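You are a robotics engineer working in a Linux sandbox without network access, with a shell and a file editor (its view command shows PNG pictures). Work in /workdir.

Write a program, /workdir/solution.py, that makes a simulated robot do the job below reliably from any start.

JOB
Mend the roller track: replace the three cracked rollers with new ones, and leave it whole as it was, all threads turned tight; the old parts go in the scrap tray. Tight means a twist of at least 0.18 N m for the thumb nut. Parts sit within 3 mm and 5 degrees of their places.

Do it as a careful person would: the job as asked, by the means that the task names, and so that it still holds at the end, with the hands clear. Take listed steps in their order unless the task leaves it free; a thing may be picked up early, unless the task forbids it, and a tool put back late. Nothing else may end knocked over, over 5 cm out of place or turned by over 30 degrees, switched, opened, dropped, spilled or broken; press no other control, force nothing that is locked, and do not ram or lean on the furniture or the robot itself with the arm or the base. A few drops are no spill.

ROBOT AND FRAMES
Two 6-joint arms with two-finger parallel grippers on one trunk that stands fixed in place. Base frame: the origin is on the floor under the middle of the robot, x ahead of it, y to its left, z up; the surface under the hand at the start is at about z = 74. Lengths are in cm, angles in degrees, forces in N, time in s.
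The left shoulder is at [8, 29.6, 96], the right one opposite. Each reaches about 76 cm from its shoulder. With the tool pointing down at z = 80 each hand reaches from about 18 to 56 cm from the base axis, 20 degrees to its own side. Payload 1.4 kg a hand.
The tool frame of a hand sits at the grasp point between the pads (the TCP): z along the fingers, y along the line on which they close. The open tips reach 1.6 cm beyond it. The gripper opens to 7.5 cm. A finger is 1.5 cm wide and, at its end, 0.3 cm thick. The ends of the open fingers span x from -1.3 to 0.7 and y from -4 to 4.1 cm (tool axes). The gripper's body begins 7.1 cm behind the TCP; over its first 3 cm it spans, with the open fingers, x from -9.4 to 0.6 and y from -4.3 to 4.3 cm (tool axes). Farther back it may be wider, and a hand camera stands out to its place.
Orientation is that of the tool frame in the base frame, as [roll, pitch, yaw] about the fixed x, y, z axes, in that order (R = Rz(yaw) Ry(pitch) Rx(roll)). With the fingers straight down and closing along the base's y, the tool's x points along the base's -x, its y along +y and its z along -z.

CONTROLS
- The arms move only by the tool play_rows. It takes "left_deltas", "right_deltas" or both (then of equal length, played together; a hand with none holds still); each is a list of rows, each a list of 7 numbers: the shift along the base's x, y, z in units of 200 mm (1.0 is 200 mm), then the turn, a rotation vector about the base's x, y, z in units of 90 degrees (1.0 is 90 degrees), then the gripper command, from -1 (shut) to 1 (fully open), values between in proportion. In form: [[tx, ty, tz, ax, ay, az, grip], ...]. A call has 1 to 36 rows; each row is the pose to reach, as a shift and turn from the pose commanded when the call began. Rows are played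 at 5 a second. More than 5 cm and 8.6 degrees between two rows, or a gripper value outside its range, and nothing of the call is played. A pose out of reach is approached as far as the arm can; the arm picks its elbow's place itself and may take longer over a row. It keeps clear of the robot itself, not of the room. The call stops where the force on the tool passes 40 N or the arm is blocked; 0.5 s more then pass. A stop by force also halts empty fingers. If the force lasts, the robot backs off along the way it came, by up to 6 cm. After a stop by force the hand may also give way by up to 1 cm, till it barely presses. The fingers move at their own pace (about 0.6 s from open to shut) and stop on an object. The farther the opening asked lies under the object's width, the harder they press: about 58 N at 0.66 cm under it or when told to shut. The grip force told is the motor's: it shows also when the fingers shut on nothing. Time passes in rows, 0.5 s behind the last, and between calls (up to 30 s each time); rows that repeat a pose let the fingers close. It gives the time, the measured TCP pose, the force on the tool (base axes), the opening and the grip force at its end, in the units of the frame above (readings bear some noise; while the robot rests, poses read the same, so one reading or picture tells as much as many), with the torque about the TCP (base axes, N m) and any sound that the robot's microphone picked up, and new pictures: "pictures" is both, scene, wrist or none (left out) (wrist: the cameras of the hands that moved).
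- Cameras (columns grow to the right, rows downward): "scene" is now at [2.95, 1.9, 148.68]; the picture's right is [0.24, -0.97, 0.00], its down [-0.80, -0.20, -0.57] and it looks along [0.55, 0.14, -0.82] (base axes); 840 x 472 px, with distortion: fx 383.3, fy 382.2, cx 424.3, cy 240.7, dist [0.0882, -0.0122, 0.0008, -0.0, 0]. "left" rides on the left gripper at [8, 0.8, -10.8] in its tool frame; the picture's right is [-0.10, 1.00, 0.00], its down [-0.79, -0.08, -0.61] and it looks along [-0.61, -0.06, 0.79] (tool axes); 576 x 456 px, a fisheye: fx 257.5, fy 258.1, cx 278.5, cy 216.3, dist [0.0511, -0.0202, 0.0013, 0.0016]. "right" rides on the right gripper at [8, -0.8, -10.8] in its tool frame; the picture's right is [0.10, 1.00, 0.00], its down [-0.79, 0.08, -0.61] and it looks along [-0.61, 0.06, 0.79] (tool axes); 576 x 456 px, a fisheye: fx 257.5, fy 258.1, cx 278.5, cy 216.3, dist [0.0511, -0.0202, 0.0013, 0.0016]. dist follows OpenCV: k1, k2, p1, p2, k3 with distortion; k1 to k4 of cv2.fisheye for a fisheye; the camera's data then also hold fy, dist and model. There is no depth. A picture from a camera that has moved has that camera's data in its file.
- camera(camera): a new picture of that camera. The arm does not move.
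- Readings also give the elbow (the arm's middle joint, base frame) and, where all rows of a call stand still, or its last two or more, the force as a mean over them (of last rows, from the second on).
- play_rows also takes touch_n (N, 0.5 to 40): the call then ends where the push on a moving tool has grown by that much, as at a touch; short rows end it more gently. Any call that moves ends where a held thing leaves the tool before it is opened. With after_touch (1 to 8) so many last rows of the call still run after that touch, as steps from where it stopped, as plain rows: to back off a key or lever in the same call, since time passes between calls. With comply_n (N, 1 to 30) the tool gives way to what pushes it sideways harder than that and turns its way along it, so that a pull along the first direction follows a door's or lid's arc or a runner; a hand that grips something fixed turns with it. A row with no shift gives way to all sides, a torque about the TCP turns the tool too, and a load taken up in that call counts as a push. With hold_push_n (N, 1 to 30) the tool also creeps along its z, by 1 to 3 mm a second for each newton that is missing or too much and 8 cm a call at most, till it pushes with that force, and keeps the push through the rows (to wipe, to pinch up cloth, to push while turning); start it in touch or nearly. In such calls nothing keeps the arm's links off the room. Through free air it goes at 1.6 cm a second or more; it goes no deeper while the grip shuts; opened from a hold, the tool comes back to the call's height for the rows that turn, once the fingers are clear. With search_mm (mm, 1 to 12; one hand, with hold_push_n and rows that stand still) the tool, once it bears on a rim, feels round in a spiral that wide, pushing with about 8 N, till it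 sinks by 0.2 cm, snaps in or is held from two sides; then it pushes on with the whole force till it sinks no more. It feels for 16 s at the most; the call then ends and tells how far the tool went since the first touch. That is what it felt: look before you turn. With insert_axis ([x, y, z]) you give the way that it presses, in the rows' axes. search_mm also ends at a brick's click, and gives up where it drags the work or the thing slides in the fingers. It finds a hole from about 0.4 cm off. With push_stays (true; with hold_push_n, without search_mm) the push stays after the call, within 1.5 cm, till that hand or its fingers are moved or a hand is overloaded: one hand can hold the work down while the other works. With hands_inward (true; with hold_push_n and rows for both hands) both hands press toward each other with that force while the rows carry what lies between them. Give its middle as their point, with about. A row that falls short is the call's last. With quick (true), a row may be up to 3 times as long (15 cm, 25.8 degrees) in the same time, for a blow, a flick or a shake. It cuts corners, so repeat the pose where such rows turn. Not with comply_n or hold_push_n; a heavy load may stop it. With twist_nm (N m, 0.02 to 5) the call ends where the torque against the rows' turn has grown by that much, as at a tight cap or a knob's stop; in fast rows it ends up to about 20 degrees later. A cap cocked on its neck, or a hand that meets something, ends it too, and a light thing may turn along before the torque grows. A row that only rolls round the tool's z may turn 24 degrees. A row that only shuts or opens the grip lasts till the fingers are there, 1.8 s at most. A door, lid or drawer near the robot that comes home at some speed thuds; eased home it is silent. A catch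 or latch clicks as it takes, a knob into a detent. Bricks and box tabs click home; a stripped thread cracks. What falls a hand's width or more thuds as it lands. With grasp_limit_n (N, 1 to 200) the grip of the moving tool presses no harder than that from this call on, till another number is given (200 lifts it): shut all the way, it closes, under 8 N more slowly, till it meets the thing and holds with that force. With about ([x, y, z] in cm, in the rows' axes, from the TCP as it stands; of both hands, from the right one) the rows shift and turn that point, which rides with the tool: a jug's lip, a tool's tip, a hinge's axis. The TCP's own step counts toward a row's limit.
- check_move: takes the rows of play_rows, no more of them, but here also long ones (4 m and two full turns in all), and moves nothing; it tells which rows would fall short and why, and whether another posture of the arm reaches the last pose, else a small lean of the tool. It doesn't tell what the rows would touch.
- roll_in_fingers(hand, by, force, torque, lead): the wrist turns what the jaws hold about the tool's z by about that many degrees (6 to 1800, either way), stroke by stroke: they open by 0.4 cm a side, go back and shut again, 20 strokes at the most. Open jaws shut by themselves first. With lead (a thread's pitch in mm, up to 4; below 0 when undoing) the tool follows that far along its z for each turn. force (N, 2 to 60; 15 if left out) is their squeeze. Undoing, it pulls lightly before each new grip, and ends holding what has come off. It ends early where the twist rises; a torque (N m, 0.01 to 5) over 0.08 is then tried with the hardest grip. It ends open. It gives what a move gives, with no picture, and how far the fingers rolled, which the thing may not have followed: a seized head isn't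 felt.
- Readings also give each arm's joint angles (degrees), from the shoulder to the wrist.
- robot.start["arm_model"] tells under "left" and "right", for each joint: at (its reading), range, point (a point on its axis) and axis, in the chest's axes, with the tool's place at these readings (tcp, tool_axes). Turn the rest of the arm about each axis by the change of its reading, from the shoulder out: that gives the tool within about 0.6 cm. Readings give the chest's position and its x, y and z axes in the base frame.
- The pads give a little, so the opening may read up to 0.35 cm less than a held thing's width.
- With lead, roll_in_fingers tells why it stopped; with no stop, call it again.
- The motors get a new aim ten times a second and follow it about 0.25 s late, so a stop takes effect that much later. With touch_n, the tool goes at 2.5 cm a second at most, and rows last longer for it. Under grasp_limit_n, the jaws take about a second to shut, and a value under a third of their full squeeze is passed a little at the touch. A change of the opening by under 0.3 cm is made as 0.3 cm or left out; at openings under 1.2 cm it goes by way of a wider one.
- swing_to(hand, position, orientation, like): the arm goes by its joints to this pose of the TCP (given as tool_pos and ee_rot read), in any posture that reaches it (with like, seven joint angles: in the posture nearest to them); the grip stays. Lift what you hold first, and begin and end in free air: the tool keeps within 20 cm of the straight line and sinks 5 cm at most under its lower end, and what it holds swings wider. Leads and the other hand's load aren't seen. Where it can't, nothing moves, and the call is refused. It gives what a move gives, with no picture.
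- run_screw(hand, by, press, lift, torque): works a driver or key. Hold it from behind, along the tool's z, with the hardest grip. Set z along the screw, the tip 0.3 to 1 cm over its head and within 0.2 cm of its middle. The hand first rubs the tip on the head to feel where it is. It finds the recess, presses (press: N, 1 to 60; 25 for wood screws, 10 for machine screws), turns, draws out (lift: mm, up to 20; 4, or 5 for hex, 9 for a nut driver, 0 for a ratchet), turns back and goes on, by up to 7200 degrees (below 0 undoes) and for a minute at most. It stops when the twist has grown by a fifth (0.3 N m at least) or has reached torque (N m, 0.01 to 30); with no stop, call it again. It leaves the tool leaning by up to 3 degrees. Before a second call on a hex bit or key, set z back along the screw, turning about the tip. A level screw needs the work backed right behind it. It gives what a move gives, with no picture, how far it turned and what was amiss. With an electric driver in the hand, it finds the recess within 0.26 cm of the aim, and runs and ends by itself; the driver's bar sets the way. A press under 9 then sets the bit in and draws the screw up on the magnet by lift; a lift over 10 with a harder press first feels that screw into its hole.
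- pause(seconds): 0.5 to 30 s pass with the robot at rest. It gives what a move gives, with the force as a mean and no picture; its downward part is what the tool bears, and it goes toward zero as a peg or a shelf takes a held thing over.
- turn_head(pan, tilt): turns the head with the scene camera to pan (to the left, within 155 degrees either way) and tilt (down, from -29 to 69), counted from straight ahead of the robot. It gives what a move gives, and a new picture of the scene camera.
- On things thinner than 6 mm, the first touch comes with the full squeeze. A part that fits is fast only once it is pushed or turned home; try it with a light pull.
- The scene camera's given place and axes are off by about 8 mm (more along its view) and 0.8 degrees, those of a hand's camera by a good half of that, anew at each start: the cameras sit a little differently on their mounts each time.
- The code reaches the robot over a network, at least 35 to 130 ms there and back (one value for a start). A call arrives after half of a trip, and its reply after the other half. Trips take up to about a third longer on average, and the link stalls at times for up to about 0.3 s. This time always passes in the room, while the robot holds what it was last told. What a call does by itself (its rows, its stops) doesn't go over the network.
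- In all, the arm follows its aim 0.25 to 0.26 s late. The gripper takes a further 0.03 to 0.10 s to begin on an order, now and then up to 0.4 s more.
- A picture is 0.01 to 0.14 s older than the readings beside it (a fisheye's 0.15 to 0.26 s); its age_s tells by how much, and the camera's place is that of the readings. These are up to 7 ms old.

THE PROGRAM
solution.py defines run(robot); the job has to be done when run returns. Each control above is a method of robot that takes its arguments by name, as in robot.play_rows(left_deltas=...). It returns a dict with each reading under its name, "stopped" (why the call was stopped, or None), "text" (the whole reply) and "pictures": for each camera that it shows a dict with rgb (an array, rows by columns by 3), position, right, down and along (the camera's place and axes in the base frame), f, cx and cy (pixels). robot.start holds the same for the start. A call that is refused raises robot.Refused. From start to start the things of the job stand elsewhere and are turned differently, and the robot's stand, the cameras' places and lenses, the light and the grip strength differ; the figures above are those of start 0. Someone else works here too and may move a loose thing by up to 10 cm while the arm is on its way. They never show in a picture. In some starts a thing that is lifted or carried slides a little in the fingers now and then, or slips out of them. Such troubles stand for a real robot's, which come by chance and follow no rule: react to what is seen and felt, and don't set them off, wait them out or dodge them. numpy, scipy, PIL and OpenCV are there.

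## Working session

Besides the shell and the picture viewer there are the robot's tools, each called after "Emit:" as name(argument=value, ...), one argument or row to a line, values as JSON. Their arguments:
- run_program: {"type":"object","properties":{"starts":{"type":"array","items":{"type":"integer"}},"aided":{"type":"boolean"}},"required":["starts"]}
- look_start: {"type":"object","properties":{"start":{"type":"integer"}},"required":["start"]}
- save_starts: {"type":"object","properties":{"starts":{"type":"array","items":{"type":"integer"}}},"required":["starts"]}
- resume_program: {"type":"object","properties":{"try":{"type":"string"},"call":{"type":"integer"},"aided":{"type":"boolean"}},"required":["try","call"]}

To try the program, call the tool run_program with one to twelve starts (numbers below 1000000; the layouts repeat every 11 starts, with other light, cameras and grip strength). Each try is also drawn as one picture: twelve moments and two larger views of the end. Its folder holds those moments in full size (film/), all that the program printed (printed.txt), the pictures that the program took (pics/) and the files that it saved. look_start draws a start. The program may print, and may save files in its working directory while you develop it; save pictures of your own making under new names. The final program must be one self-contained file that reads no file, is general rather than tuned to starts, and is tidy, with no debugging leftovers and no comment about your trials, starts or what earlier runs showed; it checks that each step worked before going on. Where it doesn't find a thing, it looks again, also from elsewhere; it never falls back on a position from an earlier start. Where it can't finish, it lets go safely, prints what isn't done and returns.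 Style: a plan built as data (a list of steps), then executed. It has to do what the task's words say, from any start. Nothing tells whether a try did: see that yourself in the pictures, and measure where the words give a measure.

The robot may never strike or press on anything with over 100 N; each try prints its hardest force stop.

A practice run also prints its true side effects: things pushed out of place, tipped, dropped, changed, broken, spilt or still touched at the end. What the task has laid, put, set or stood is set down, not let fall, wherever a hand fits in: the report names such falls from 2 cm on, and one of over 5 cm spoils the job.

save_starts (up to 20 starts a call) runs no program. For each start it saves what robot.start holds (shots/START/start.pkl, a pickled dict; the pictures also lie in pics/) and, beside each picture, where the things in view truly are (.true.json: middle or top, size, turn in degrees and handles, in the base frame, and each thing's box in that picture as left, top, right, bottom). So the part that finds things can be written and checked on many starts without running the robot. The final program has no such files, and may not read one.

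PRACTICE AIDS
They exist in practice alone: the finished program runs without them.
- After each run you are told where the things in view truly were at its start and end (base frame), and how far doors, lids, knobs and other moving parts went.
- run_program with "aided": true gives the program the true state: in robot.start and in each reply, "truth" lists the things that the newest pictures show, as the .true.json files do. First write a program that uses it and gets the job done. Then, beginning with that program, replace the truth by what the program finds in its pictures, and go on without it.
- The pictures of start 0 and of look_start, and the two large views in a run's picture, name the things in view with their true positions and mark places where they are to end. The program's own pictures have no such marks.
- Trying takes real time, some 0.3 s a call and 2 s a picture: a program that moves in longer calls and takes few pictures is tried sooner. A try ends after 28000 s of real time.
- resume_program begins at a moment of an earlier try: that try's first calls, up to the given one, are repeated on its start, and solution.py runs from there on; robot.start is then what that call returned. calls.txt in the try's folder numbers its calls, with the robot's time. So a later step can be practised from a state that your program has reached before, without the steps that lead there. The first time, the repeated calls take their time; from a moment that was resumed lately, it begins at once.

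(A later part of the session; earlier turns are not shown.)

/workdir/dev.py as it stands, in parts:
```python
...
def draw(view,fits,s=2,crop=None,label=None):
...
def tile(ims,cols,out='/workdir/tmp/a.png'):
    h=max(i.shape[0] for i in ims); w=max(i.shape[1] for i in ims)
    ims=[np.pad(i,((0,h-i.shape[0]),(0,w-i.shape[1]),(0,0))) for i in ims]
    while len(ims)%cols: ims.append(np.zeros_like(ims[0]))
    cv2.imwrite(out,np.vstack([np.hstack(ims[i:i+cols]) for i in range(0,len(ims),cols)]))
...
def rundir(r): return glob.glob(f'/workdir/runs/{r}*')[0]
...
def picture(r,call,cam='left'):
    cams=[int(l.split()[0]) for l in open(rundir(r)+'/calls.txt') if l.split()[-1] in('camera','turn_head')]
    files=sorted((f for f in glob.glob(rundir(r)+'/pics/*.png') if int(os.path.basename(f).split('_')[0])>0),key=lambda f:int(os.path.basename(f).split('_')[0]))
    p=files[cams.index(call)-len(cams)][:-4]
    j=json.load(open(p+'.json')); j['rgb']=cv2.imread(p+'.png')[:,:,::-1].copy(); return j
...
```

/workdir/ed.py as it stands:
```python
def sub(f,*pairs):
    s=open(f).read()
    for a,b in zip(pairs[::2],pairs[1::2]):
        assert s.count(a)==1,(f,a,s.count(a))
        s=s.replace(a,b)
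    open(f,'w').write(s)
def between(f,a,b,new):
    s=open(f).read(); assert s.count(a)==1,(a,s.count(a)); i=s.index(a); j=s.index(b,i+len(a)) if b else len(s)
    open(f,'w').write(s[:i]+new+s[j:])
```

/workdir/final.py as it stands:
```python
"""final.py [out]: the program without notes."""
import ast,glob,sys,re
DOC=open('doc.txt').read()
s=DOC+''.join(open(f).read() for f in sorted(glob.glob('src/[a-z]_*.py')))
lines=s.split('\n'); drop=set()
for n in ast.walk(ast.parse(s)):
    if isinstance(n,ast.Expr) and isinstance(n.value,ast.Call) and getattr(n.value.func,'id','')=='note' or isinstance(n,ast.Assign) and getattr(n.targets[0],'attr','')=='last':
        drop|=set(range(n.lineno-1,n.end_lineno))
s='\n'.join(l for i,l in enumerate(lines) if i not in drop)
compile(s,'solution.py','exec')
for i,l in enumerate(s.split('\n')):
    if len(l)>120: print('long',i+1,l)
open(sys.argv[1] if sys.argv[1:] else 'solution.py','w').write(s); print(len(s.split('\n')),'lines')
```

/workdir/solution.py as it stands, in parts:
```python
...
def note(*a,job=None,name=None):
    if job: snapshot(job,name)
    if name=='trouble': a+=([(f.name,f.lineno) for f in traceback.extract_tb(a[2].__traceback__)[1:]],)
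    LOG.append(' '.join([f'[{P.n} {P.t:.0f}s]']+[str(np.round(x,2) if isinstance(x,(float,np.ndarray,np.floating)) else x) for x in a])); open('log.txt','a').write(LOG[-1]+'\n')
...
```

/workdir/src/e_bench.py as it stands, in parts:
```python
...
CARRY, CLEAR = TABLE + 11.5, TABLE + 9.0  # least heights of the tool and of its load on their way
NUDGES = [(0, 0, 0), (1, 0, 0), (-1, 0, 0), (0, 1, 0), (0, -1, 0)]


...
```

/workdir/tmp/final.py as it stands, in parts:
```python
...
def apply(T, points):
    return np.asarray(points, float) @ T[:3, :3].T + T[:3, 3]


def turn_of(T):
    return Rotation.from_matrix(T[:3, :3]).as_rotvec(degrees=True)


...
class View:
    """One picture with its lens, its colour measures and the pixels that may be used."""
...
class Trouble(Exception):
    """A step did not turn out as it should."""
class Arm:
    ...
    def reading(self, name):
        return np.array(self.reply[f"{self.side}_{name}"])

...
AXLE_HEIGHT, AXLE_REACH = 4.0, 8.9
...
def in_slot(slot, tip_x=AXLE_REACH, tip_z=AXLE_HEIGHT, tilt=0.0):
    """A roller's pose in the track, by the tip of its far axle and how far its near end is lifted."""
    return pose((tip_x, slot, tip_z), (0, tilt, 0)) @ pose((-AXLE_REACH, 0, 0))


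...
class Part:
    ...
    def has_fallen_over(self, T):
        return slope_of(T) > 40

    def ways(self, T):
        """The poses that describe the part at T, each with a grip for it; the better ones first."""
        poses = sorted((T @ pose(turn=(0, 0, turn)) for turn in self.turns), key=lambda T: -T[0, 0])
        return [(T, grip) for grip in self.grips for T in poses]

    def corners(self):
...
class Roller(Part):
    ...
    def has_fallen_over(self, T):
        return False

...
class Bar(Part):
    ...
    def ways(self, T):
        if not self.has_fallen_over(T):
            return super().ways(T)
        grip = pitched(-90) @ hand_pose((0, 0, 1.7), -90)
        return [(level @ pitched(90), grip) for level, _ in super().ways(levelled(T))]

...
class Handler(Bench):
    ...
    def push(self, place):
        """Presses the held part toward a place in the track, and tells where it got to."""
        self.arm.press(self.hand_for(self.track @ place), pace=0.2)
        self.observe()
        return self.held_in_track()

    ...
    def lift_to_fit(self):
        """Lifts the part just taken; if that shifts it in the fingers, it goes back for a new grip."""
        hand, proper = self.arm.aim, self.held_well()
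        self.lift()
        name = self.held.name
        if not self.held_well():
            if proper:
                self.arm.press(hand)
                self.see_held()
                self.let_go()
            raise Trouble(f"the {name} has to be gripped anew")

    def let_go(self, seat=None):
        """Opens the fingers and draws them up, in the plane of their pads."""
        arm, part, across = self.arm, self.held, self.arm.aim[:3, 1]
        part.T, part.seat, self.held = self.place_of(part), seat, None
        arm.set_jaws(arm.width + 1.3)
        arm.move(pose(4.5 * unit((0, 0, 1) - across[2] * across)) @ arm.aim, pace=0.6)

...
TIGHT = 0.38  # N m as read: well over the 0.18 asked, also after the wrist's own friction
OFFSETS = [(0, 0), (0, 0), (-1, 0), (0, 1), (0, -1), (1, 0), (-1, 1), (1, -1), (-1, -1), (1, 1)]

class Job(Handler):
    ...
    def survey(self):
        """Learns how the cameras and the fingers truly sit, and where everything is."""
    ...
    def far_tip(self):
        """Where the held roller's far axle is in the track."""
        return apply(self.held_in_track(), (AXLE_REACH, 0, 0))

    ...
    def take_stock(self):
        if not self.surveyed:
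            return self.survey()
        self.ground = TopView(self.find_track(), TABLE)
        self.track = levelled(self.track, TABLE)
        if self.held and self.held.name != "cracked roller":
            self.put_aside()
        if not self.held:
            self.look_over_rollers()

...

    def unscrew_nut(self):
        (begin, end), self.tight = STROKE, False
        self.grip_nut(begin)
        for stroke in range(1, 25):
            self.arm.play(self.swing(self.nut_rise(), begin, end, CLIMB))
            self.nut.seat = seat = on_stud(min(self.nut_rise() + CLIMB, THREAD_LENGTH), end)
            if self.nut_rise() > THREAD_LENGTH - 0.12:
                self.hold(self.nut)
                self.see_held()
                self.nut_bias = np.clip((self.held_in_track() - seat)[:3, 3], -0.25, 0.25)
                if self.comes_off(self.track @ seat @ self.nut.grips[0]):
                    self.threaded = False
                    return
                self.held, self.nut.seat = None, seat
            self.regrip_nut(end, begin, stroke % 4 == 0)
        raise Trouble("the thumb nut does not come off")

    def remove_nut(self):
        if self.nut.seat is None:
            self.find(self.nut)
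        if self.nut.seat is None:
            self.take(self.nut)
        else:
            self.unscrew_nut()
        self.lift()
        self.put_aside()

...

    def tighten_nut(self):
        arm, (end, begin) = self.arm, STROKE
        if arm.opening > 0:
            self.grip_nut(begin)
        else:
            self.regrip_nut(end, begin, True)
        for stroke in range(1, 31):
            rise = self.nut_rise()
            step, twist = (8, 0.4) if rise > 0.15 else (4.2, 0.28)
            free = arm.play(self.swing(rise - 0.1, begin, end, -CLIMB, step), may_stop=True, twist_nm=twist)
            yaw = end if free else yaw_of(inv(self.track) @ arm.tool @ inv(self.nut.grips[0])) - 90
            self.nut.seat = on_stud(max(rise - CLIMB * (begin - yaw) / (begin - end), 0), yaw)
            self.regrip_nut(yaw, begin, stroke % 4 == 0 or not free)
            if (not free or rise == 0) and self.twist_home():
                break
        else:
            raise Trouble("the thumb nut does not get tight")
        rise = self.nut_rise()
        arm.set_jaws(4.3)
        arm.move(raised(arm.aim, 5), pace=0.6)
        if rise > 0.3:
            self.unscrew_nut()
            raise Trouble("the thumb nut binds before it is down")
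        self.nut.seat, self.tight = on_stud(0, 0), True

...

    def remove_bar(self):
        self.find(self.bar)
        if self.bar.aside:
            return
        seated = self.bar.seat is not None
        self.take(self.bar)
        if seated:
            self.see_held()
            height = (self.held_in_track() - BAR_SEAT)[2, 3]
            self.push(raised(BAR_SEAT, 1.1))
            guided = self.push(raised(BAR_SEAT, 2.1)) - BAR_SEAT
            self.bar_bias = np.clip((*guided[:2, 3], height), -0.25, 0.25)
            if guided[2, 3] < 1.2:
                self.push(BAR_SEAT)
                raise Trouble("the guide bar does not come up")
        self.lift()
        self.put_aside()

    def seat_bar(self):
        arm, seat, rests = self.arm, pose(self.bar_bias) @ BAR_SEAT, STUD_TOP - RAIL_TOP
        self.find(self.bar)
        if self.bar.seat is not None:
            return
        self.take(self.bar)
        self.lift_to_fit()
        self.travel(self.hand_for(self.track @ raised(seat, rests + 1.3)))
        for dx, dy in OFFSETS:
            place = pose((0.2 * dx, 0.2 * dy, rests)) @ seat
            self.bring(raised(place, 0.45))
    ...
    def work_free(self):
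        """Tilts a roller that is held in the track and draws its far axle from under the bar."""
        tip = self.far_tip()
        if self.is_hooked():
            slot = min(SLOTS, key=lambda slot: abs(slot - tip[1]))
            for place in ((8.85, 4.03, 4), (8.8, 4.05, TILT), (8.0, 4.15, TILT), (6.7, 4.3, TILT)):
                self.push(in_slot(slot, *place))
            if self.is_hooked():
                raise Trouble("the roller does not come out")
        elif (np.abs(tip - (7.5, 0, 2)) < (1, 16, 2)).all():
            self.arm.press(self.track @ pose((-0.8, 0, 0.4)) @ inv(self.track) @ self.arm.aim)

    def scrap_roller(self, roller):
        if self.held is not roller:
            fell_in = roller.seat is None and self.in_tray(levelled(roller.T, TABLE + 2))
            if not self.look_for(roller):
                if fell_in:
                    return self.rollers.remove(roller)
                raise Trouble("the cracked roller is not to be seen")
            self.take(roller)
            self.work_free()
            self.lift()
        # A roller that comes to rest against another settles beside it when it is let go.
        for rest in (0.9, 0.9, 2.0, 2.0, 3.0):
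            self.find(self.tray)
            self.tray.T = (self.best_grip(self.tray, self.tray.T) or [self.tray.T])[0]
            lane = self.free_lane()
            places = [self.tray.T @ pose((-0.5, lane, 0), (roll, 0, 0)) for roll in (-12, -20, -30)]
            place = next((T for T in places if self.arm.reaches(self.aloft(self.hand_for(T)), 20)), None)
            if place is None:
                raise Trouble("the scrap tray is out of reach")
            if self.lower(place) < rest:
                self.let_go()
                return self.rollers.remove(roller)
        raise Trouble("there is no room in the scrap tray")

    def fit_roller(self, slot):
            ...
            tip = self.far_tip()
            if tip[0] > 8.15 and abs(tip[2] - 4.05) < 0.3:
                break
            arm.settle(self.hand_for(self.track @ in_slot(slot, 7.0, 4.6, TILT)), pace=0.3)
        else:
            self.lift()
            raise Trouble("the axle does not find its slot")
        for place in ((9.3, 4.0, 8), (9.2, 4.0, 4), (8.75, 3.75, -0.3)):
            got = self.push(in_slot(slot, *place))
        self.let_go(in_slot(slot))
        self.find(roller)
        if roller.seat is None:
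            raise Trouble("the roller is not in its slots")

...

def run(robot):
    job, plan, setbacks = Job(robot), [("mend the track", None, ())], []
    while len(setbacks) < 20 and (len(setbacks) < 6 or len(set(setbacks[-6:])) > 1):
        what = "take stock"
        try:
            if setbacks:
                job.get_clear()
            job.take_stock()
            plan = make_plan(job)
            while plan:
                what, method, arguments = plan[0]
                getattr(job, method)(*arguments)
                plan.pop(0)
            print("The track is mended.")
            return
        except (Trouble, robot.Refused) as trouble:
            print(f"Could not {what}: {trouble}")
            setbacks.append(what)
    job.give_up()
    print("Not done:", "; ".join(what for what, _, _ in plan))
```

```bash
cd /workdir; python - <<'E'
from ed import *
sub('src/g_job.py',"OFFSETS = [","# Where a hole or a slot is sought: twice where it is seen, then round about.\nOFFSETS = [",
'''                if fell_in:
                    return self.rollers.remove(roller)
                raise Trouble("the cracked roller is not to be seen")
''','''                if not fell_in:
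                    raise Trouble("the cracked roller is not to be seen")
                self.rollers.remove(roller)
                return
''',
'''                self.let_go()
                return self.rollers.remove(roller)
''','''                self.let_go()
                self.rollers.remove(roller)
                return
''',
'''        if not self.surveyed:
            return self.survey()
''','''        """Brings all that is known up to date, before a plan is made."""
        if not self.surveyed:
            self.survey()
            return
''',
'''    def unscrew_nut(self):
''','''    def unscrew_nut(self):
        """Turns the nut back stroke by stroke, and ends holding it just over the stud."""
''',
'''    def tighten_nut(self):
''','''    def tighten_nut(self):
        """Runs the nut down stroke by stroke till it takes the full twist."""
''',
'''    def remove_bar(self):
''','''    def remove_bar(self):
        """Lifts the bar off its stud and lays it on the table."""
''',
'''    def seat_bar(self):
''','''    def seat_bar(self):
        """Feels the bar onto its stud and presses it down on the rail."""
''',
'''    def scrap_roller(self, roller):
''','''    def scrap_roller(self, roller):
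        """Takes a cracked roller from wherever it is and lays it in the scrap tray."""
''',
'''    def remove_nut(self):
''','''    def remove_nut(self):
        """Takes the nut off and lays it on the table."""
''',
'''def run(robot):
''','''def run(robot):
    """Works through the plan; gives up after many setbacks, or several at the same step."""
''')
sub('src/e_bench.py',"(0, -1, 0)]\n","(0, -1, 0)]  # other places from which a fit may begin\n")
sub('src/d_parts.py','''    def ways(self, T):
        if not self.has_fallen_over(T):
            return super().ways(T)
        head =''','''    def ways(self, T):
        """On its rim it is gripped leaning, so that leaning the other way stands it up."""
        if not self.has_fallen_over(T):
            return super().ways(T)
        head =''')
E
python final.py; grep -n 'note(\|\.last\|open(\|truth\|pickle' solution.py; python - <<'E'
import ast,re
s=open('/workdir/solution.py').read(); t=ast.parse(s)
names=[n.name for n in ast.walk(t) if isinstance(n,(ast.FunctionDef,ast.ClassDef))]+[x.id for n in ast.walk(t) if isinstance(n,ast.Assign) for tt in n.targets for x in ast.walk(tt) if isinstance(x,ast.Name)]
print('used once:',[n for n in set(names) if len(re.findall(r'\b'+n+r'\b',s))<2])
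for f in ast.walk(t):
    if isinstance(f,ast.FunctionDef):
        st={x.id for x in ast.walk(f) if isinstance(x,ast.Name) and isinstance(x.ctx,ast.Store)}|{a.arg for a in f.args.args}; ld={x.id for x in ast.walk(f) if isinstance(x,ast.Name) and isinstance(x.ctx,ast.Load)}
        if st-ld-{'_','self'}: print(f.name,st-ld-{'_','self'})
E
grep -n '#' solution.py | grep -v -- '-----' | cut -c1-150
```

```text
1642 lines
used once: []
outline {'eye'}
has_fallen_over {'T'}
is_shown {'least'}
fit_roller {'got'}
125:        # The tray counts as one red shape, with its label and what lies in it.
234:        if self.faces and not 0.2 < self.faces * unit(e)[0] < 0.96:  # straight on, one looks through a hole
293:NEAR, WIDE = (12, 8, 5, 3, 2.5, 2), (25, 20, 15, 10, 6, 4, 3, 2.5, 2)  # pixels within which edges are sought
345:                if shapes is self.shapes and shape.colour == "drab":  # black shows no edge against black
425:    # A finger's outline (y from its pad): the outer edge, the tip, then the back edge.
429:    # A shiver that dies away lets the joints come to rest in the middle of their friction.
432:    STIFFNESS = np.array([108, 108, 68, 13.5, 13.5, 13.5])  # N m per radian
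433:    # Points under the gripper's body and the camera's case.
493:            short = re.search(r"out of reach.*?row (\d+)", self.reply["text"])  # such a row ends the call
602:# The track's frame: origin on the table under its middle, x along the rollers, away from the robot.
706:        # Fingertips that reached lower on a new roller would pinch the ridges of its rest.
777:    # It is never gripped: above these poses a hand that holds a roller sees it well.
787:CARRY, CLEAR = TABLE + 11.5, TABLE + 9.0  # least heights of the tool and of its load on their way
788:NUDGES = [(0, 0, 0), (1, 0, 0), (-1, 0, 0), (0, 1, 0), (0, -1, 0)]  # other places from which a fit may begin
883:        spread = np.add(part.spread, (0, 0, 0, 0, 0, 20 * abs(guess[2, 0])))  # on its side it may face any way
1034:            wide = abs(yaw_of(start) - yaw_of(goal)) > 160  # the wrist cannot turn by way of the rear
1194:STROKE = (-75, 69)  # yaws of the hand between which it turns the nut
1196:TILT = 8.3  # a roller tilted so far clears the near rail and still fits under the far bar
1197:TIGHT = 0.38  # N m as read: well over the 0.18 asked, also after the wrist's own friction
1198:# Where a hole or a slot is sought: twice where it is seen, then round about.
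1207:        # Where the pictures place the bar and the nut while the stud centres them.
1522:        # A roller that comes to rest against another settles beside it when it is let go.
```

```bash
cd /workdir; python - <<'E'
from ed import *
sub('src/g_job.py','''            got = self.push(in_slot(slot, *place))
            note("down", apply(got, (AXLE_REACH, 0, 0)), turn_of(got), arm.reading("force"))
''','''            self.push(in_slot(slot, *place))
            note("down", self.far_tip(), arm.reading("force"))
''')
E
python final.py; rm -rf old/src_038; cp -r src old/src_038; cp solution.py old/final_038.py; python -c "import solution"
```

```text
1642 lines
```

Emit:
run_program(
  starts=[101,102,103,104,105,106,107,108,109,110,111,112],
)

```text
start 101: the program ran to its end; ended at 1048 s after 535 calls; force stops 0; side effects: none; picture: runs/038_start101/film.png
truly, at the start (base frame, cm): track frame middle [53.8, 13.7, 77.6], turned -80.0 degrees; blue roller middle [56.9, 49.8, 76.4], turned -120.0 degrees; blue roller middle [52.4, 21.4, 78.0], turned -80.0 degrees; blue roller middle [54.3, 45.3, 76.4], turned -120.0 degrees; blue roller middle [54.2, 11.1, 78.0], turned -80.0 degrees; blue roller middle [55.2, 6.0, 78.0], turned -80.0 degrees; blue roller middle [51.7, 40.8, 76.4], turned -120.0 degrees; guide bar middle [45.2, 12.1, 79.4], turned -80.0 degrees; guide bar middle [62.3, 15.2, 79.4], turned -80.0 degrees; thumb nut middle [45.2, 12.1, 80.9], turned -80.0 degrees; thumb nut middle [62.3, 15.2, 80.9], turned -80.0 degrees; cracked roller middle [51.4, 26.5, 78.0], turned -80.0 degrees; cracked roller middle [53.3, 16.2, 78.0], turned -80.0 degrees; cracked roller middle [56.1, 0.9, 78.0], turned -80.0 degrees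; scrap top [52.8, -13.3, 74.4], turned -90.0 degrees; scrap tray middle [52.8, -13.3, 76.0], turned -90.0 degrees
truly, at the end (base frame, cm): track frame middle [53.8, 13.7, 77.6], turned -80.0 degrees; blue roller middle [56.0, 0.9, 78.0], turned -80.0 degrees; blue roller middle [52.4, 21.5, 78.0], turned -80.0 degrees; blue roller middle [53.1, 16.3, 78.0], turned -80.0 degrees; blue roller middle [54.2, 11.2, 78.0], turned -80.0 degrees; blue roller middle [55.1, 6.1, 78.0], turned -80.0 degrees; blue roller middle [51.3, 26.5, 78.0], turned -80.0 degrees; guide bar middle [45.3, 12.1, 79.4], turned -80.0 degrees; guide bar middle [62.3, 15.2, 79.4], turned -80.0 degrees; thumb nut middle [45.2, 12.1, 80.9], turned -117.0 degrees; thumb nut middle [62.3, 15.2, 80.9], turned -80.0 degrees; cracked roller middle [52.2, -17.1, 76.0], turned -88.0 degrees; cracked roller middle [52.8, -8.8, 76.0], turned -97.0 degrees; cracked roller middle [52.3, -12.7, 76.0], turned -91.0 degrees; scrap top [52.8, -13.0, 74.4], turned -91.0 degrees; glasses case middle [37.8, -42.0, 75.8], turned -3.0 degrees
The track is mended.

start 102: the program ran to its end; ended at 956 s after 470 calls; force stops 0; side effects: none; picture: runs/038_start102/film.png
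truly, at the start (base frame, cm): track frame middle [53.1, 19.4, 77.6], turned -84.0 degrees; blue roller middle [53.9, 53.0, 76.4], turned -95.0 degrees; blue roller middle [52.4, 27.1, 78.0], turned -84.0 degrees; blue roller middle [53.4, 47.8, 76.4], turned -95.0 degrees; blue roller middle [53.4, 16.8, 78.0], turned -84.0 degrees; blue roller middle [53.9, 11.6, 78.0], turned -84.0 degrees; blue roller middle [52.9, 42.6, 76.4], turned -95.0 degrees; guide bar middle [44.5, 18.5, 79.4], turned -84.0 degrees; guide bar middle [61.8, 20.2, 79.4], turned -84.0 degrees; thumb nut middle [44.5, 18.5, 80.9], turned -84.0 degrees; thumb nut middle [61.8, 20.2, 80.9], turned -84.0 degrees; cracked roller middle [51.9, 32.3, 78.0], turned -84.0 degrees; cracked roller middle [52.9, 22.0, 78.0], turned -84.0 degrees; cracked roller middle [54.4, 6.4, 78.0], turned -84.0 degrees; scrap top [52.8, -8.3, 74.4], turned -90.0 degrees; scrap tray middle [52.8, -8.3, 76.0], turned -90.0 degrees
truly, at the end (base frame, cm): track frame middle [53.1, 19.4, 77.6], turned -84.0 degrees; blue roller middle [54.3, 6.5, 78.0], turned -84.0 degrees; blue roller middle [52.4, 27.2, 78.0], turned -84.0 degrees; blue roller middle [53.0, 22.0, 78.0], turned -84.0 degrees; blue roller middle [53.4, 16.9, 78.0], turned -84.0 degrees; blue roller middle [53.9, 11.7, 78.0], turned -84.0 degrees; blue roller middle [52.0, 32.4, 78.0], turned -84.0 degrees; guide bar middle [44.5, 18.4, 79.4], turned -84.0 degrees; guide bar middle [61.8, 20.2, 79.4], turned -84.0 degrees; thumb nut middle [44.5, 18.5, 80.9], turned 7.0 degrees; thumb nut middle [61.8, 20.2, 80.9], turned -84.0 degrees; cracked roller middle [54.4, -13.2, 76.0], turned -89.0 degrees; cracked roller middle [52.8, -3.9, 76.0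], turned -95.0 degrees; cracked roller middle [54.3, -7.7, 76.0], turned -90.0 degrees; scrap top [52.7, -8.3, 74.4], turned -90.0 degrees; glasses case middle [37.8, -37.0, 75.8], turned -3.0 degrees
The track is mended.

start 103: the program ran to its end; ended at 1007 s after 501 calls; force stops 0; side effects: none; picture: runs/038_start103/film.png
truly, at the start (base frame, cm): track frame middle [53.7, 13.9, 77.6], turned -84.0 degrees; blue roller middle [41.2, 48.3, 76.4], turned -59.0 degrees; blue roller middle [53.0, 21.7, 78.0], turned -84.0 degrees; blue roller middle [43.8, 43.8, 76.4], turned -59.0 degrees; blue roller middle [54.0, 11.4, 78.0], turned -84.0 degrees; blue roller middle [54.5, 6.2, 78.0], turned -84.0 degrees; blue roller middle [46.5, 39.4, 76.4], turned -59.0 degrees; guide bar middle [45.1, 13.1, 79.4], turned -84.0 degrees; guide bar middle [62.4, 14.8, 79.4], turned -84.0 degrees; thumb nut middle [45.1, 13.1, 80.9], turned -84.0 degrees; thumb nut middle [62.4, 14.8, 80.9], turned -84.0 degrees; cracked roller middle [52.5, 26.9, 78.0], turned -84.0 degrees; cracked roller middle [53.5, 16.5, 78.0], turned -84.0 degrees; cracked roller middle [55.0, 1.0, 78.0], turned -84.0 degrees; scrap top [52.8, -13.3, 74.4], turned -90.0 degrees; scrap tray middle [52.8, -13.3, 76.0], turned -90.0 degrees
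truly, at the end (base frame, cm): track frame middle [53.7, 13.9, 77.6], turned -84.0 degrees; blue roller middle [54.9, 1.1, 78.0], turned -84.0 degrees; blue roller middle [52.9, 21.8, 78.0], turned -84.0 degrees; blue roller middle [53.5, 16.6, 78.0], turned -84.0 degrees; blue roller middle [53.9, 11.4, 78.0], turned -84.0 degrees; blue roller middle [54.4, 6.3, 78.0], turned -84.0 degrees; blue roller middle [52.6, 26.9, 78.0], turned -84.0 degrees; guide bar middle [45.0, 13.0, 79.4], turned -84.0 degrees; guide bar middle [62.4, 14.8, 79.4], turned -84.0 degrees; thumb nut middle [45.0, 13.1, 80.9], turned -2.0 degrees; thumb nut middle [62.4, 14.8, 80.9], turned -84.0 degrees; cracked roller middle [54.4, -18.0, 76.0], turned -89.0 degrees; cracked roller middle [54.6, -14.6, 76.0], turned -87.0 degrees; cracked roller middle [52.7, -9.8, 76.0], turned -91.0 degrees; scrap top [52.8, -13.0, 74.4], turned -91.0 degrees; glasses case middle [37.8, -42.0, 75.8], turned -3.0 degrees
The track is mended.

start 104: the program ran to its end; ended at 990 s after 472 calls; force stops 0; side effects: none; picture: runs/038_start104/film.png
truly, at the start (base frame, cm): track frame middle [54.6, 13.3, 77.6], turned -86.0 degrees; blue roller middle [53.8, 48.0, 76.4], turned -100.0 degrees; blue roller middle [54.0, 21.1, 78.0], turned -86.0 degrees; blue roller middle [52.9, 42.9, 76.4], turned -100.0 degrees; blue roller middle [54.8, 10.7, 78.0], turned -86.0 degrees; blue roller middle [55.2, 5.5, 78.0], turned -86.0 degrees; blue roller middle [52.1, 37.8, 76.4], turned -100.0 degrees; guide bar middle [45.9, 12.7, 79.4], turned -86.0 degrees; guide bar middle [63.3, 13.9, 79.4], turned -86.0 degrees; thumb nut middle [45.9, 12.7, 80.9], turned -86.0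 degrees; thumb nut middle [63.3, 13.9, 80.9], turned -86.0 degrees; cracked roller middle [53.6, 26.3, 78.0], turned -86.0 degrees; cracked roller middle [54.4, 15.9, 78.0], turned -86.0 degrees; cracked roller middle [55.5, 0.4, 78.0], turned -86.0 degrees; scrap top [52.8, -13.3, 74.4], turned -90.0 degrees; scrap tray middle [52.8, -13.3, 76.0], turned -90.0 degrees
truly, at the end (base frame, cm): track frame middle [54.6, 13.3, 77.6], turned -86.0 degrees; blue roller middle [55.5, 0.4, 78.0], turned -86.0 degrees; blue roller middle [54.0, 21.2, 78.0], turned -86.0 degrees; blue roller middle [54.2, 16.0, 78.0], turned -86.0 degrees; blue roller middle [54.7, 10.8, 78.0], turned -86.0 degrees; blue roller middle [55.1, 5.6, 78.0], turned -86.0 degrees; blue roller middle [53.6, 26.4, 78.0], turned -86.0 degrees; guide bar middle [45.9, 12.7, 79.4], turned -86.0 degrees; guide bar middle [63.2, 14.0, 79.4], turned -86.0 degrees; thumb nut middle [45.9, 12.7, 80.9], turned 6.0 degrees; thumb nut middle [63.2, 14.0, 80.9], turned -86.0 degrees; cracked roller middle [52.6, -17.7, 76.0], turned -90.0 degrees; cracked roller middle [52.9, -8.9, 76.0], turned -97.0 degrees; cracked roller middle [52.6, -14.2, 76.0], turned -92.0 degrees; scrap top [52.8, -12.9, 74.4], turned -92.0 degrees; glasses case middle [37.8, -42.0, 75.8], turned -3.0 degrees
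The track is mended.

start 105: the program ran to its end; ended at 1005 s after 470 calls; force stops 0; side effects: none; picture: runs/038_start105/film.png
truly, at the start (base frame, cm): track frame middle [54.3, 14.0, 77.6], turned -86.0 degrees; blue roller middle [40.2, 46.5, 76.4], turned -83.0 degrees; blue roller middle [53.7, 21.8, 78.0], turned -86.0 degrees; blue roller middle [40.8, 41.3, 76.4], turned -83.0 degrees; blue roller middle [54.5, 11.4, 78.0], turned -86.0 degrees; blue roller middle [54.8, 6.2, 78.0], turned -86.0 degrees; blue roller middle [41.5, 36.1, 76.4], turned -83.0 degrees; guide bar middle [45.6, 13.4, 79.4], turned -86.0 degrees; guide bar middle [63.0, 14.6, 79.4], turned -86.0 degrees; thumb nut middle [45.6, 13.4, 80.9], turned -86.0 degrees; thumb nut middle [63.0, 14.6, 80.9], turned -86.0 degrees; cracked roller middle [53.4, 27.0, 78.0], turned -86.0 degrees; cracked roller middle [54.1, 16.6, 78.0], turned -86.0 degrees; cracked roller middle [55.2, 1.1, 78.0], turned -86.0 degrees; scrap top [52.8, -13.3, 74.4], turned -90.0 degrees; roller rest middle [40.8, 41.2, 74.6], turned -83.0 degrees
truly, at the end (base frame, cm): track frame middle [54.3, 14.0, 77.6], turned -86.0 degrees; blue roller middle [54.0, 16.7, 78.0], turned -86.0 degrees; blue roller middle [53.7, 21.7, 78.0], turned -86.0 degrees; blue roller middle [55.3, 1.1, 78.0], turned -86.0 degrees; blue roller middle [54.5, 11.4, 78.0], turned -86.0 degrees; blue roller middle [54.8, 6.2, 78.0], turned -86.0 degrees; blue roller middle [53.3, 27.1, 78.0], turned -86.0 degrees; guide bar middle [45.7, 13.3, 79.4], turned -86.0 degrees; guide bar middle [62.9, 14.6, 79.4], turned -86.0 degrees; thumb nut middle [45.6, 13.4, 80.9], turned 13.0 degrees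; thumb nut middle [62.9, 14.6, 80.9], turned -86.0 degrees; cracked roller middle [52.5, -18.1, 76.0], turned -91.0 degrees; cracked roller middle [53.2, -9.4, 76.0], turned -97.0 degrees; cracked roller middle [53.1, -13.3, 76.0], turned -91.0 degrees; scrap top [53.0, -13.0, 74.4], turned -91.0 degrees; glasses case middle [37.8, -42.0, 75.8], turned -3.0 degrees
The track is mended.

start 106: the program ran to its end; ended at 1134 s after 555 calls; force stops 0; side effects: none; picture: runs/038_start106/film.png
truly, at the start (base frame, cm): track frame middle [54.8, 12.6, 77.6], turned -85.0 degrees; blue roller middle [41.7, 47.7, 76.4], turned -78.0 degrees; blue roller middle [54.1, 20.4, 78.0], turned -85.0 degrees; blue roller middle [42.8, 42.6, 76.4], turned -78.0 degrees; blue roller middle [55.0, 10.0, 78.0], turned -85.0 degrees; blue roller middle [55.5, 4.8, 78.0], turned -85.0 degrees; blue roller middle [43.9, 37.6, 76.4], turned -78.0 degrees; guide bar middle [46.1, 11.8, 79.4], turned -85.0 degrees; guide bar middle [63.5, 13.4, 79.4], turned -85.0 degrees; thumb nut middle [46.1, 11.8, 80.9], turned -85.0 degrees; thumb nut middle [63.5, 13.4, 80.9], turned -85.0 degrees; cracked roller middle [53.6, 25.6, 78.0], turned -85.0 degrees; cracked roller middle [54.6, 15.2, 78.0], turned -85.0 degrees; cracked roller middle [56.0, -0.3, 78.0], turned -85.0 degrees; scrap top [52.8, -13.3, 74.4], turned -90.0 degrees; scrap tray middle [52.8, -13.3, 76.0], turned -90.0 degrees
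truly, at the end (base frame, cm): track frame middle [54.8, 12.6, 77.6], turned -85.0 degrees; blue roller middle [54.7, 15.3, 78.0], turned -85.0 degrees; blue roller middle [54.1, 20.5, 78.0], turned -85.0 degrees; blue roller middle [56.1, -0.2, 78.0], turned -85.0 degrees; blue roller middle [55.0, 10.1, 78.0], turned -85.0 degrees; blue roller middle [55.5, 4.9, 78.0], turned -85.0 degrees; blue roller middle [53.8, 25.6, 78.0], turned -85.0 degrees; guide bar middle [46.1, 11.7, 79.4], turned -84.0 degrees; guide bar middle [63.4, 13.4, 79.4], turned -85.0 degrees; thumb nut middle [46.1, 11.8, 80.9], turned 12.0 degrees; thumb nut middle [63.4, 13.4, 80.9], turned -85.0 degrees; cracked roller middle [54.4, -18.2, 76.0], turned -91.0 degrees; cracked roller middle [54.8, -8.9, 76.0], turned -94.0 degrees; cracked roller middle [52.8, -12.3, 76.0], turned -91.0 degrees; scrap top [52.7, -13.1, 74.4], turned -91.0 degrees; glasses case middle [37.8, -42.0, 75.8], turned -3.0 degrees
The track is mended.

start 107: the program ran to its end; ended at 1021 s after 507 calls; force stops 0; side effects: none; picture: runs/038_start107/film.png
truly, at the start (base frame, cm): track frame middle [54.6, 13.6, 77.6], turned -89.0 degrees; blue roller middle [46.8, 49.1, 76.4], turned -62.0 degrees; blue roller middle [54.4, 21.4, 78.0], turned -89.0 degrees; blue roller middle [49.3, 44.5, 76.4], turned -62.0 degrees; blue roller middle [54.6, 11.0, 78.0], turned -89.0 degrees; blue roller middle [54.7, 5.8, 78.0], turned -89.0 degrees; blue roller middle [51.7, 39.9, 76.4], turned -62.0 degrees; guide bar middle [45.9, 13.4, 79.4], turned -89.0 degrees; guide bar middle [63.3, 13.8, 79.4], turned -89.0 degrees; thumb nut middle [45.9, 13.4, 80.9], turned -89.0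 degrees; thumb nut middle [63.3, 13.8, 80.9], turned -89.0 degrees; cracked roller middle [54.3, 26.6, 78.0], turned -89.0 degrees; cracked roller middle [54.5, 16.2, 78.0], turned -89.0 degrees; cracked roller middle [54.8, 0.6, 78.0], turned -89.0 degrees; scrap top [52.8, -13.3, 74.4], turned -90.0 degrees; scrap tray middle [52.8, -13.3, 76.0], turned -90.0 degrees
truly, at the end (base frame, cm): track frame middle [54.5, 13.6, 77.6], turned -89.0 degrees; blue roller middle [54.9, 0.7, 78.0], turned -89.0 degrees; blue roller middle [54.4, 21.3, 78.0], turned -89.0 degrees; blue roller middle [54.3, 16.3, 78.0], turned -89.0 degrees; blue roller middle [54.6, 10.9, 78.0], turned -89.0 degrees; blue roller middle [54.7, 5.7, 78.0], turned -89.0 degrees; blue roller middle [54.2, 26.6, 78.0], turned -89.0 degrees; guide bar middle [45.9, 13.4, 79.4], turned -88.0 degrees; guide bar middle [63.2, 13.8, 79.4], turned -89.0 degrees; thumb nut middle [45.8, 13.4, 80.9], turned 13.0 degrees; thumb nut middle [63.2, 13.8, 80.9], turned -89.0 degrees; cracked roller middle [52.7, -18.4, 76.0], turned -90.0 degrees; cracked roller middle [53.0, -9.7, 76.0], turned -96.0 degrees; cracked roller middle [52.9, -13.8, 76.0], turned -90.0 degrees; scrap top [53.0, -13.3, 74.4], turned -90.0 degrees; glasses case middle [37.8, -42.0, 75.8], turned -3.0 degrees
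The track is mended.

start 108: the program ran to its end; ended at 451 s after 185 calls; force stops 0; side effects: none; picture: runs/038_start108/film.png
truly, at the start (base frame, cm): track frame middle [53.4, 18.4, 77.6], turned -83.0 degrees; blue roller middle [52.0, 55.5, 76.4], turned -84.0 degrees; blue roller middle [52.4, 26.1, 78.0], turned -83.0 degrees; blue roller middle [52.5, 50.4, 76.4], turned -84.0 degrees; blue roller middle [53.7, 15.8, 78.0], turned -83.0 degrees; blue roller middle [54.4, 10.6, 78.0], turned -83.0 degrees; blue roller middle [53.1, 45.2, 76.4], turned -84.0 degrees; guide bar middle [44.8, 17.3, 79.4], turned -83.0 degrees; guide bar middle [62.0, 19.5, 79.4], turned -83.0 degrees; thumb nut middle [44.8, 17.3, 80.9], turned -83.0 degrees; thumb nut middle [62.0, 19.5, 80.9], turned -83.0 degrees; cracked roller middle [51.7, 31.3, 78.0], turned -83.0 degrees; cracked roller middle [53.1, 21.0, 78.0], turned -83.0 degrees; cracked roller middle [55.1, 5.5, 78.0], turned -83.0 degrees; scrap top [52.8, -8.3, 74.4], turned -90.0 degrees; scrap tray middle [52.8, -8.3, 76.0], turned -90.0 degrees
truly, at the end (base frame, cm): track frame middle [53.4, 18.4, 77.6], turned -83.0 degrees; blue roller middle [52.0, 55.5, 76.4], turned -84.0 degrees; blue roller middle [52.4, 26.2, 78.0], turned -83.0 degrees; blue roller middle [52.5, 50.4, 76.4], turned -84.0 degrees; blue roller middle [53.7, 15.9, 78.0], turned -83.0 degrees; blue roller middle [54.4, 10.7, 78.0], turned -83.0 degrees; blue roller middle [53.1, 45.2, 76.4], turned -84.0 degrees; guide bar middle [44.8, 17.3, 79.4], turned -83.0 degrees; guide bar middle [62.0, 19.5, 79.4], turned -83.0 degrees; thumb nut middle [37.0, 12.3, 74.7], turned 158.0 degrees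; thumb nut middle [62.0, 19.5, 80.9], turned -83.0 degrees; cracked roller middle [51.7, 31.4, 78.0], turned -83.0 degrees; cracked roller middle [53.1, 21.0, 78.0], turned -83.0 degrees; cracked roller middle [55.1, 5.6, 78.0], turned -83.0 degrees; scrap top [52.8, -8.3, 74.4], turned -90.0 degrees; glasses case middle [37.8, -37.0, 75.8], turned -3.0 degrees
Could not take off the near thumb nut: stopped in row 31 (left hand): the held thing left the tool
Could not take off the near thumb nut: the thumb nut is not where it was
Could not take off the near thumb nut: the thumb nut is not where it was
Could not take off the near thumb nut: the thumb nut is not where it was
Could not take off the near thumb nut: the thumb nut is not where it was
Could not take off the near thumb nut: the thumb nut is not where it was
Not done: take off the near thumb nut; take off the near guide bar; scrap cracked roller 1; fit a sound roller as number 1; scrap cracked roller 3; fit a sound roller as number 3; scrap cracked roller 6; fit a sound roller as number 6; check the rollers; put the guide bar back; start the thumb nut; tighten the thumb nut; check the rollers once more; look the track over and clear the hand

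start 109: the program ran to its end; ended at 1035 s after 500 calls; force stops 0; side effects: none; picture: runs/038_start109/film.png
truly, at the start (base frame, cm): track frame middle [53.9, 13.4, 77.6], turned -81.0 degrees; blue roller middle [46.5, 48.8, 76.4], turned -95.0 degrees; blue roller middle [52.7, 21.1, 78.0], turned -81.0 degrees; blue roller middle [46.0, 43.6, 76.4], turned -95.0 degrees; blue roller middle [54.3, 10.9, 78.0], turned -81.0 degrees; blue roller middle [55.1, 5.7, 78.0], turned -81.0 degrees; blue roller middle [45.6, 38.5, 76.4], turned -95.0 degrees; guide bar middle [45.3, 12.1, 79.4], turned -81.0 degrees; guide bar middle [62.5, 14.8, 79.4], turned -81.0 degrees; thumb nut middle [45.3, 12.1, 80.9], turned -81.0 degrees; thumb nut middle [62.5, 14.8, 80.9], turned -81.0 degrees; cracked roller middle [51.9, 26.3, 78.0], turned -81.0 degrees; cracked roller middle [53.5, 16.0, 78.0], turned -81.0 degrees; cracked roller middle [55.9, 0.6, 78.0], turned -81.0 degrees; scrap top [52.8, -13.3, 74.4], turned -90.0 degrees; scrap tray middle [52.8, -13.3, 76.0], turned -90.0 degrees
truly, at the end (base frame, cm): track frame middle [53.9, 13.5, 77.6], turned -81.0 degrees; blue roller middle [53.4, 16.1, 78.0], turned -81.0 degrees; blue roller middle [52.7, 21.2, 78.0], turned -81.0 degrees; blue roller middle [51.9, 26.4, 78.0], turned -81.0 degrees; blue roller middle [54.3, 11.0, 78.0], turned -81.0 degrees; blue roller middle [55.1, 5.8, 78.0], turned -81.0 degrees; blue roller middle [56.1, 0.6, 78.0], turned -81.0 degrees; guide bar middle [45.4, 12.2, 79.4], turned -81.0 degrees; guide bar middle [62.5, 14.8, 79.4], turned -81.0 degrees; thumb nut middle [45.3, 12.1, 80.9], turned 10.0 degrees; thumb nut middle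 [62.5, 14.8, 80.9], turned -81.0 degrees; cracked roller middle [53.0, -17.3, 76.0], turned -87.0 degrees; cracked roller middle [53.1, -8.8, 76.0], turned -96.0 degrees; cracked roller middle [52.8, -12.6, 76.0], turned -91.0 degrees; scrap top [52.8, -12.9, 74.4], turned -91.0 degrees; glasses case middle [37.8, -42.0, 75.8], turned -3.0 degrees
The track is mended.

start 110: the program ran to its end; ended at 1306 s after 694 calls; force stops 0; side effects: none; picture: runs/038_start110/film.png
truly, at the start (base frame, cm): track frame middle [54.3, 12.7, 77.6], turned -84.0 degrees; blue roller middle [41.6, 46.4, 76.4], turned -66.0 degrees; blue roller middle [53.5, 20.5, 78.0], turned -84.0 degrees; blue roller middle [43.8, 41.7, 76.4], turned -66.0 degrees; blue roller middle [54.5, 10.1, 78.0], turned -84.0 degrees; blue roller middle [55.0, 4.9, 78.0], turned -84.0 degrees; blue roller middle [45.9, 36.9, 76.4], turned -66.0 degrees; guide bar middle [45.6, 11.9, 79.4], turned -84.0 degrees; guide bar middle [62.9, 13.5, 79.4], turned -84.0 degrees; thumb nut middle [45.6, 11.9, 80.9], turned -84.0 degrees; thumb nut middle [62.9, 13.5, 80.9], turned -84.0 degrees; cracked roller middle [53.0, 25.6, 78.0], turned -84.0 degrees; cracked roller middle [54.0, 15.3, 78.0], turned -84.0 degrees; cracked roller middle [55.5, -0.2, 78.0], turned -84.0 degrees; scrap top [52.8, -13.3, 74.4], turned -90.0 degrees; scrap tray middle [52.8, -13.3, 76.0], turned -90.0 degrees
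truly, at the end (base frame, cm): track frame middle [54.3, 12.7, 77.6], turned -84.0 degrees; blue roller middle [55.6, -0.1, 78.0], turned -84.0 degrees; blue roller middle [53.5, 20.4, 78.0], turned -84.0 degrees; blue roller middle [54.2, 15.3, 78.0], turned -84.0 degrees; blue roller middle [54.5, 10.2, 78.0], turned -84.0 degrees; blue roller middle [55.0, 5.0, 78.0], turned -84.0 degrees; blue roller middle [53.1, 25.7, 78.0], turned -84.0 degrees; guide bar middle [45.7, 11.8, 79.4], turned -84.0 degrees; guide bar middle [62.9, 13.5, 79.4], turned -84.0 degrees; thumb nut middle [45.6, 11.9, 80.9], turned 8.0 degrees; thumb nut middle [62.9, 13.5, 80.9], turned -84.0 degrees; cracked roller middle [54.6, -17.6, 76.0], turned -87.0 degrees; cracked roller middle [53.2, -9.1, 76.0], turned -95.0 degrees; cracked roller middle [52.9, -12.9, 76.0], turned -89.0 degrees; scrap top [52.8, -13.3, 74.4], turned -90.0 degrees; glasses case middle [37.8, -42.0, 75.8], turned -3.0 degrees
Could not put the guide bar back: stopped in row 6 (left hand): the held thing left the tool
Could not put the guide bar back: the guide bar lay too near something
Could not put the guide bar back: the hand meets something
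The track is mended.

start 111: the program ran to its end; ended at 1096 s after 573 calls; force stops 0; side effects: none; picture: runs/038_start111/film.png
truly, at the start (base frame, cm): track frame middle [55.4, 19.2, 77.6], turned -86.0 degrees; blue roller middle [49.3, 51.7, 76.4], turned -95.0 degrees; blue roller middle [54.9, 27.0, 78.0], turned -86.0 degrees; blue roller middle [48.9, 46.5, 76.4], turned -95.0 degrees; blue roller middle [55.6, 16.6, 78.0], turned -86.0 degrees; blue roller middle [56.0, 11.5, 78.0], turned -86.0 degrees; blue roller middle [48.4, 41.4, 76.4], turned -95.0 degrees; guide bar middle [46.8, 18.6, 79.4], turned -86.0 degrees; guide bar middle [64.1, 19.8, 79.4], turned -86.0 degrees; thumb nut middle [46.8, 18.6, 80.9], turned -86.0 degrees; thumb nut middle [64.1, 19.8, 80.9], turned -86.0 degrees; cracked roller middle [54.5, 32.2, 78.0], turned -86.0 degrees; cracked roller middle [55.3, 21.8, 78.0], turned -86.0 degrees; cracked roller middle [56.4, 6.3, 78.0], turned -86.0 degrees; scrap top [57.8, -8.3, 74.4], turned -90.0 degrees; roller rest middle [48.9, 46.5, 74.6], turned -95.0 degrees
truly, at the end (base frame, cm): track frame middle [55.4, 19.2, 77.6], turned -86.0 degrees; blue roller middle [56.3, 6.3, 78.0], turned -86.0 degrees; blue roller middle [54.9, 27.1, 78.0], turned -86.0 degrees; blue roller middle [55.3, 21.9, 78.0], turned -86.0 degrees; blue roller middle [55.6, 16.7, 78.0], turned -86.0 degrees; blue roller middle [56.0, 11.5, 78.0], turned -86.0 degrees; blue roller middle [54.5, 32.3, 78.0], turned -86.0 degrees; guide bar middle [46.8, 18.5, 79.4], turned -86.0 degrees; guide bar middle [64.1, 19.9, 79.4], turned -86.0 degrees; thumb nut middle [46.7, 18.6, 80.9], turned -65.0 degrees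; thumb nut middle [64.1, 19.9, 80.9], turned -86.0 degrees; cracked roller middle [57.9, -7.8, 76.0], turned -99.0 degrees; cracked roller middle [57.9, -3.1, 76.0], turned -94.0 degrees; cracked roller middle [57.3, -11.9, 76.0], turned -91.0 degrees; scrap top [57.7, -7.9, 74.4], turned -91.0 degrees; glasses case middle [42.8, -37.0, 75.8], turned -3.0 degrees
The track is mended.

start 112: the program ran to its end; ended at 989 s after 481 calls; force stops 0; side effects: none; picture: runs/038_start112/film.png
truly, at the start (base frame, cm): track frame middle [53.8, 13.7, 77.6], turned -80.0 degrees; blue roller middle [56.9, 49.8, 76.4], turned -120.0 degrees; blue roller middle [52.4, 21.4, 78.0], turned -80.0 degrees; blue roller middle [54.3, 45.3, 76.4], turned -120.0 degrees; blue roller middle [54.2, 11.1, 78.0], turned -80.0 degrees; blue roller middle [55.2, 6.0, 78.0], turned -80.0 degrees; blue roller middle [51.7, 40.8, 76.4], turned -120.0 degrees; guide bar middle [45.2, 12.1, 79.4], turned -80.0 degrees; guide bar middle [62.3, 15.2, 79.4], turned -80.0 degrees; thumb nut middle [45.2, 12.1, 80.9], turned -80.0 degrees; thumb nut middle [62.3, 15.2, 80.9], turned -80.0 degrees; cracked roller middle [51.4, 26.5, 78.0], turned -80.0 degrees; cracked roller middle [53.3, 16.2, 78.0], turned -80.0 degrees; cracked roller middle [56.1, 0.9, 78.0], turned -80.0 degrees; scrap top [52.8, -13.3, 74.4], turned -90.0 degrees; scrap tray middle [52.8, -13.3, 76.0], turned -90.0 degrees
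truly, at the end (base frame, cm): track frame middle [53.7, 13.7, 77.6], turned -80.0 degrees; blue roller middle [55.9, 0.8, 78.0], turned -80.0 degrees; blue roller middle [52.3, 21.4, 78.0], turned -80.0 degrees; blue roller middle [53.2, 16.3, 78.0], turned -79.0 degrees; blue roller middle [54.2, 11.2, 78.0], turned -80.0 degrees; blue roller middle [55.1, 6.1, 78.0], turned -80.0 degrees; blue roller middle [51.4, 26.5, 78.0], turned -80.0 degrees; guide bar middle [45.1, 12.1, 79.4], turned -80.0 degrees; guide bar middle [62.3, 15.2, 79.4], turned -80.0 degrees; thumb nut middle [45.2, 12.1, 80.9], turned 21.0 degrees; thumb nut middle [62.3, 15.2, 80.9], turned -80.0 degrees; cracked roller middle [52.2, -18.0, 76.0], turned -91.0 degrees; cracked roller middle [52.9, -9.1, 76.0], turned -96.0 degrees; cracked roller middle [52.8, -12.8, 76.0], turned -92.0 degrees; scrap top [53.0, -13.0, 74.4], turned -91.0 degrees; glasses case middle [37.8, -42.0, 75.8], turned -3.0 degrees
The track is mended.
```

```bash
cd /workdir; python - <<'E'
from dev import *
r='038_start108'
L=[l.split() for l in open(rundir(r)+'/calls.txt')]
cams=[int(l[0]) for l in L if l[-1]=='camera']; print(cams[8:])
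ims=[]
for c in cams[10:26]:
    try: p=picture(r,c)
    except Exception as e: print(e); continue
    if p.get('model')=='fisheye': ims.append(draw(View(p),[],2,(190,100,170,160),str(c)))
tile(ims[:12],4)
E
```

```text
[19, 21, 23, 39, 56, 58, 75, 77, 84, 91, 98, 101, 107, 109, 111, 113, 115, 117, 122, 124, 126, 128, 130, 132, 137, 139, 141, 143, 145, 147, 152, 154, 156, 158, 160, 162, 164, 169, 171, 173, 175, 177, 179, 181]
```

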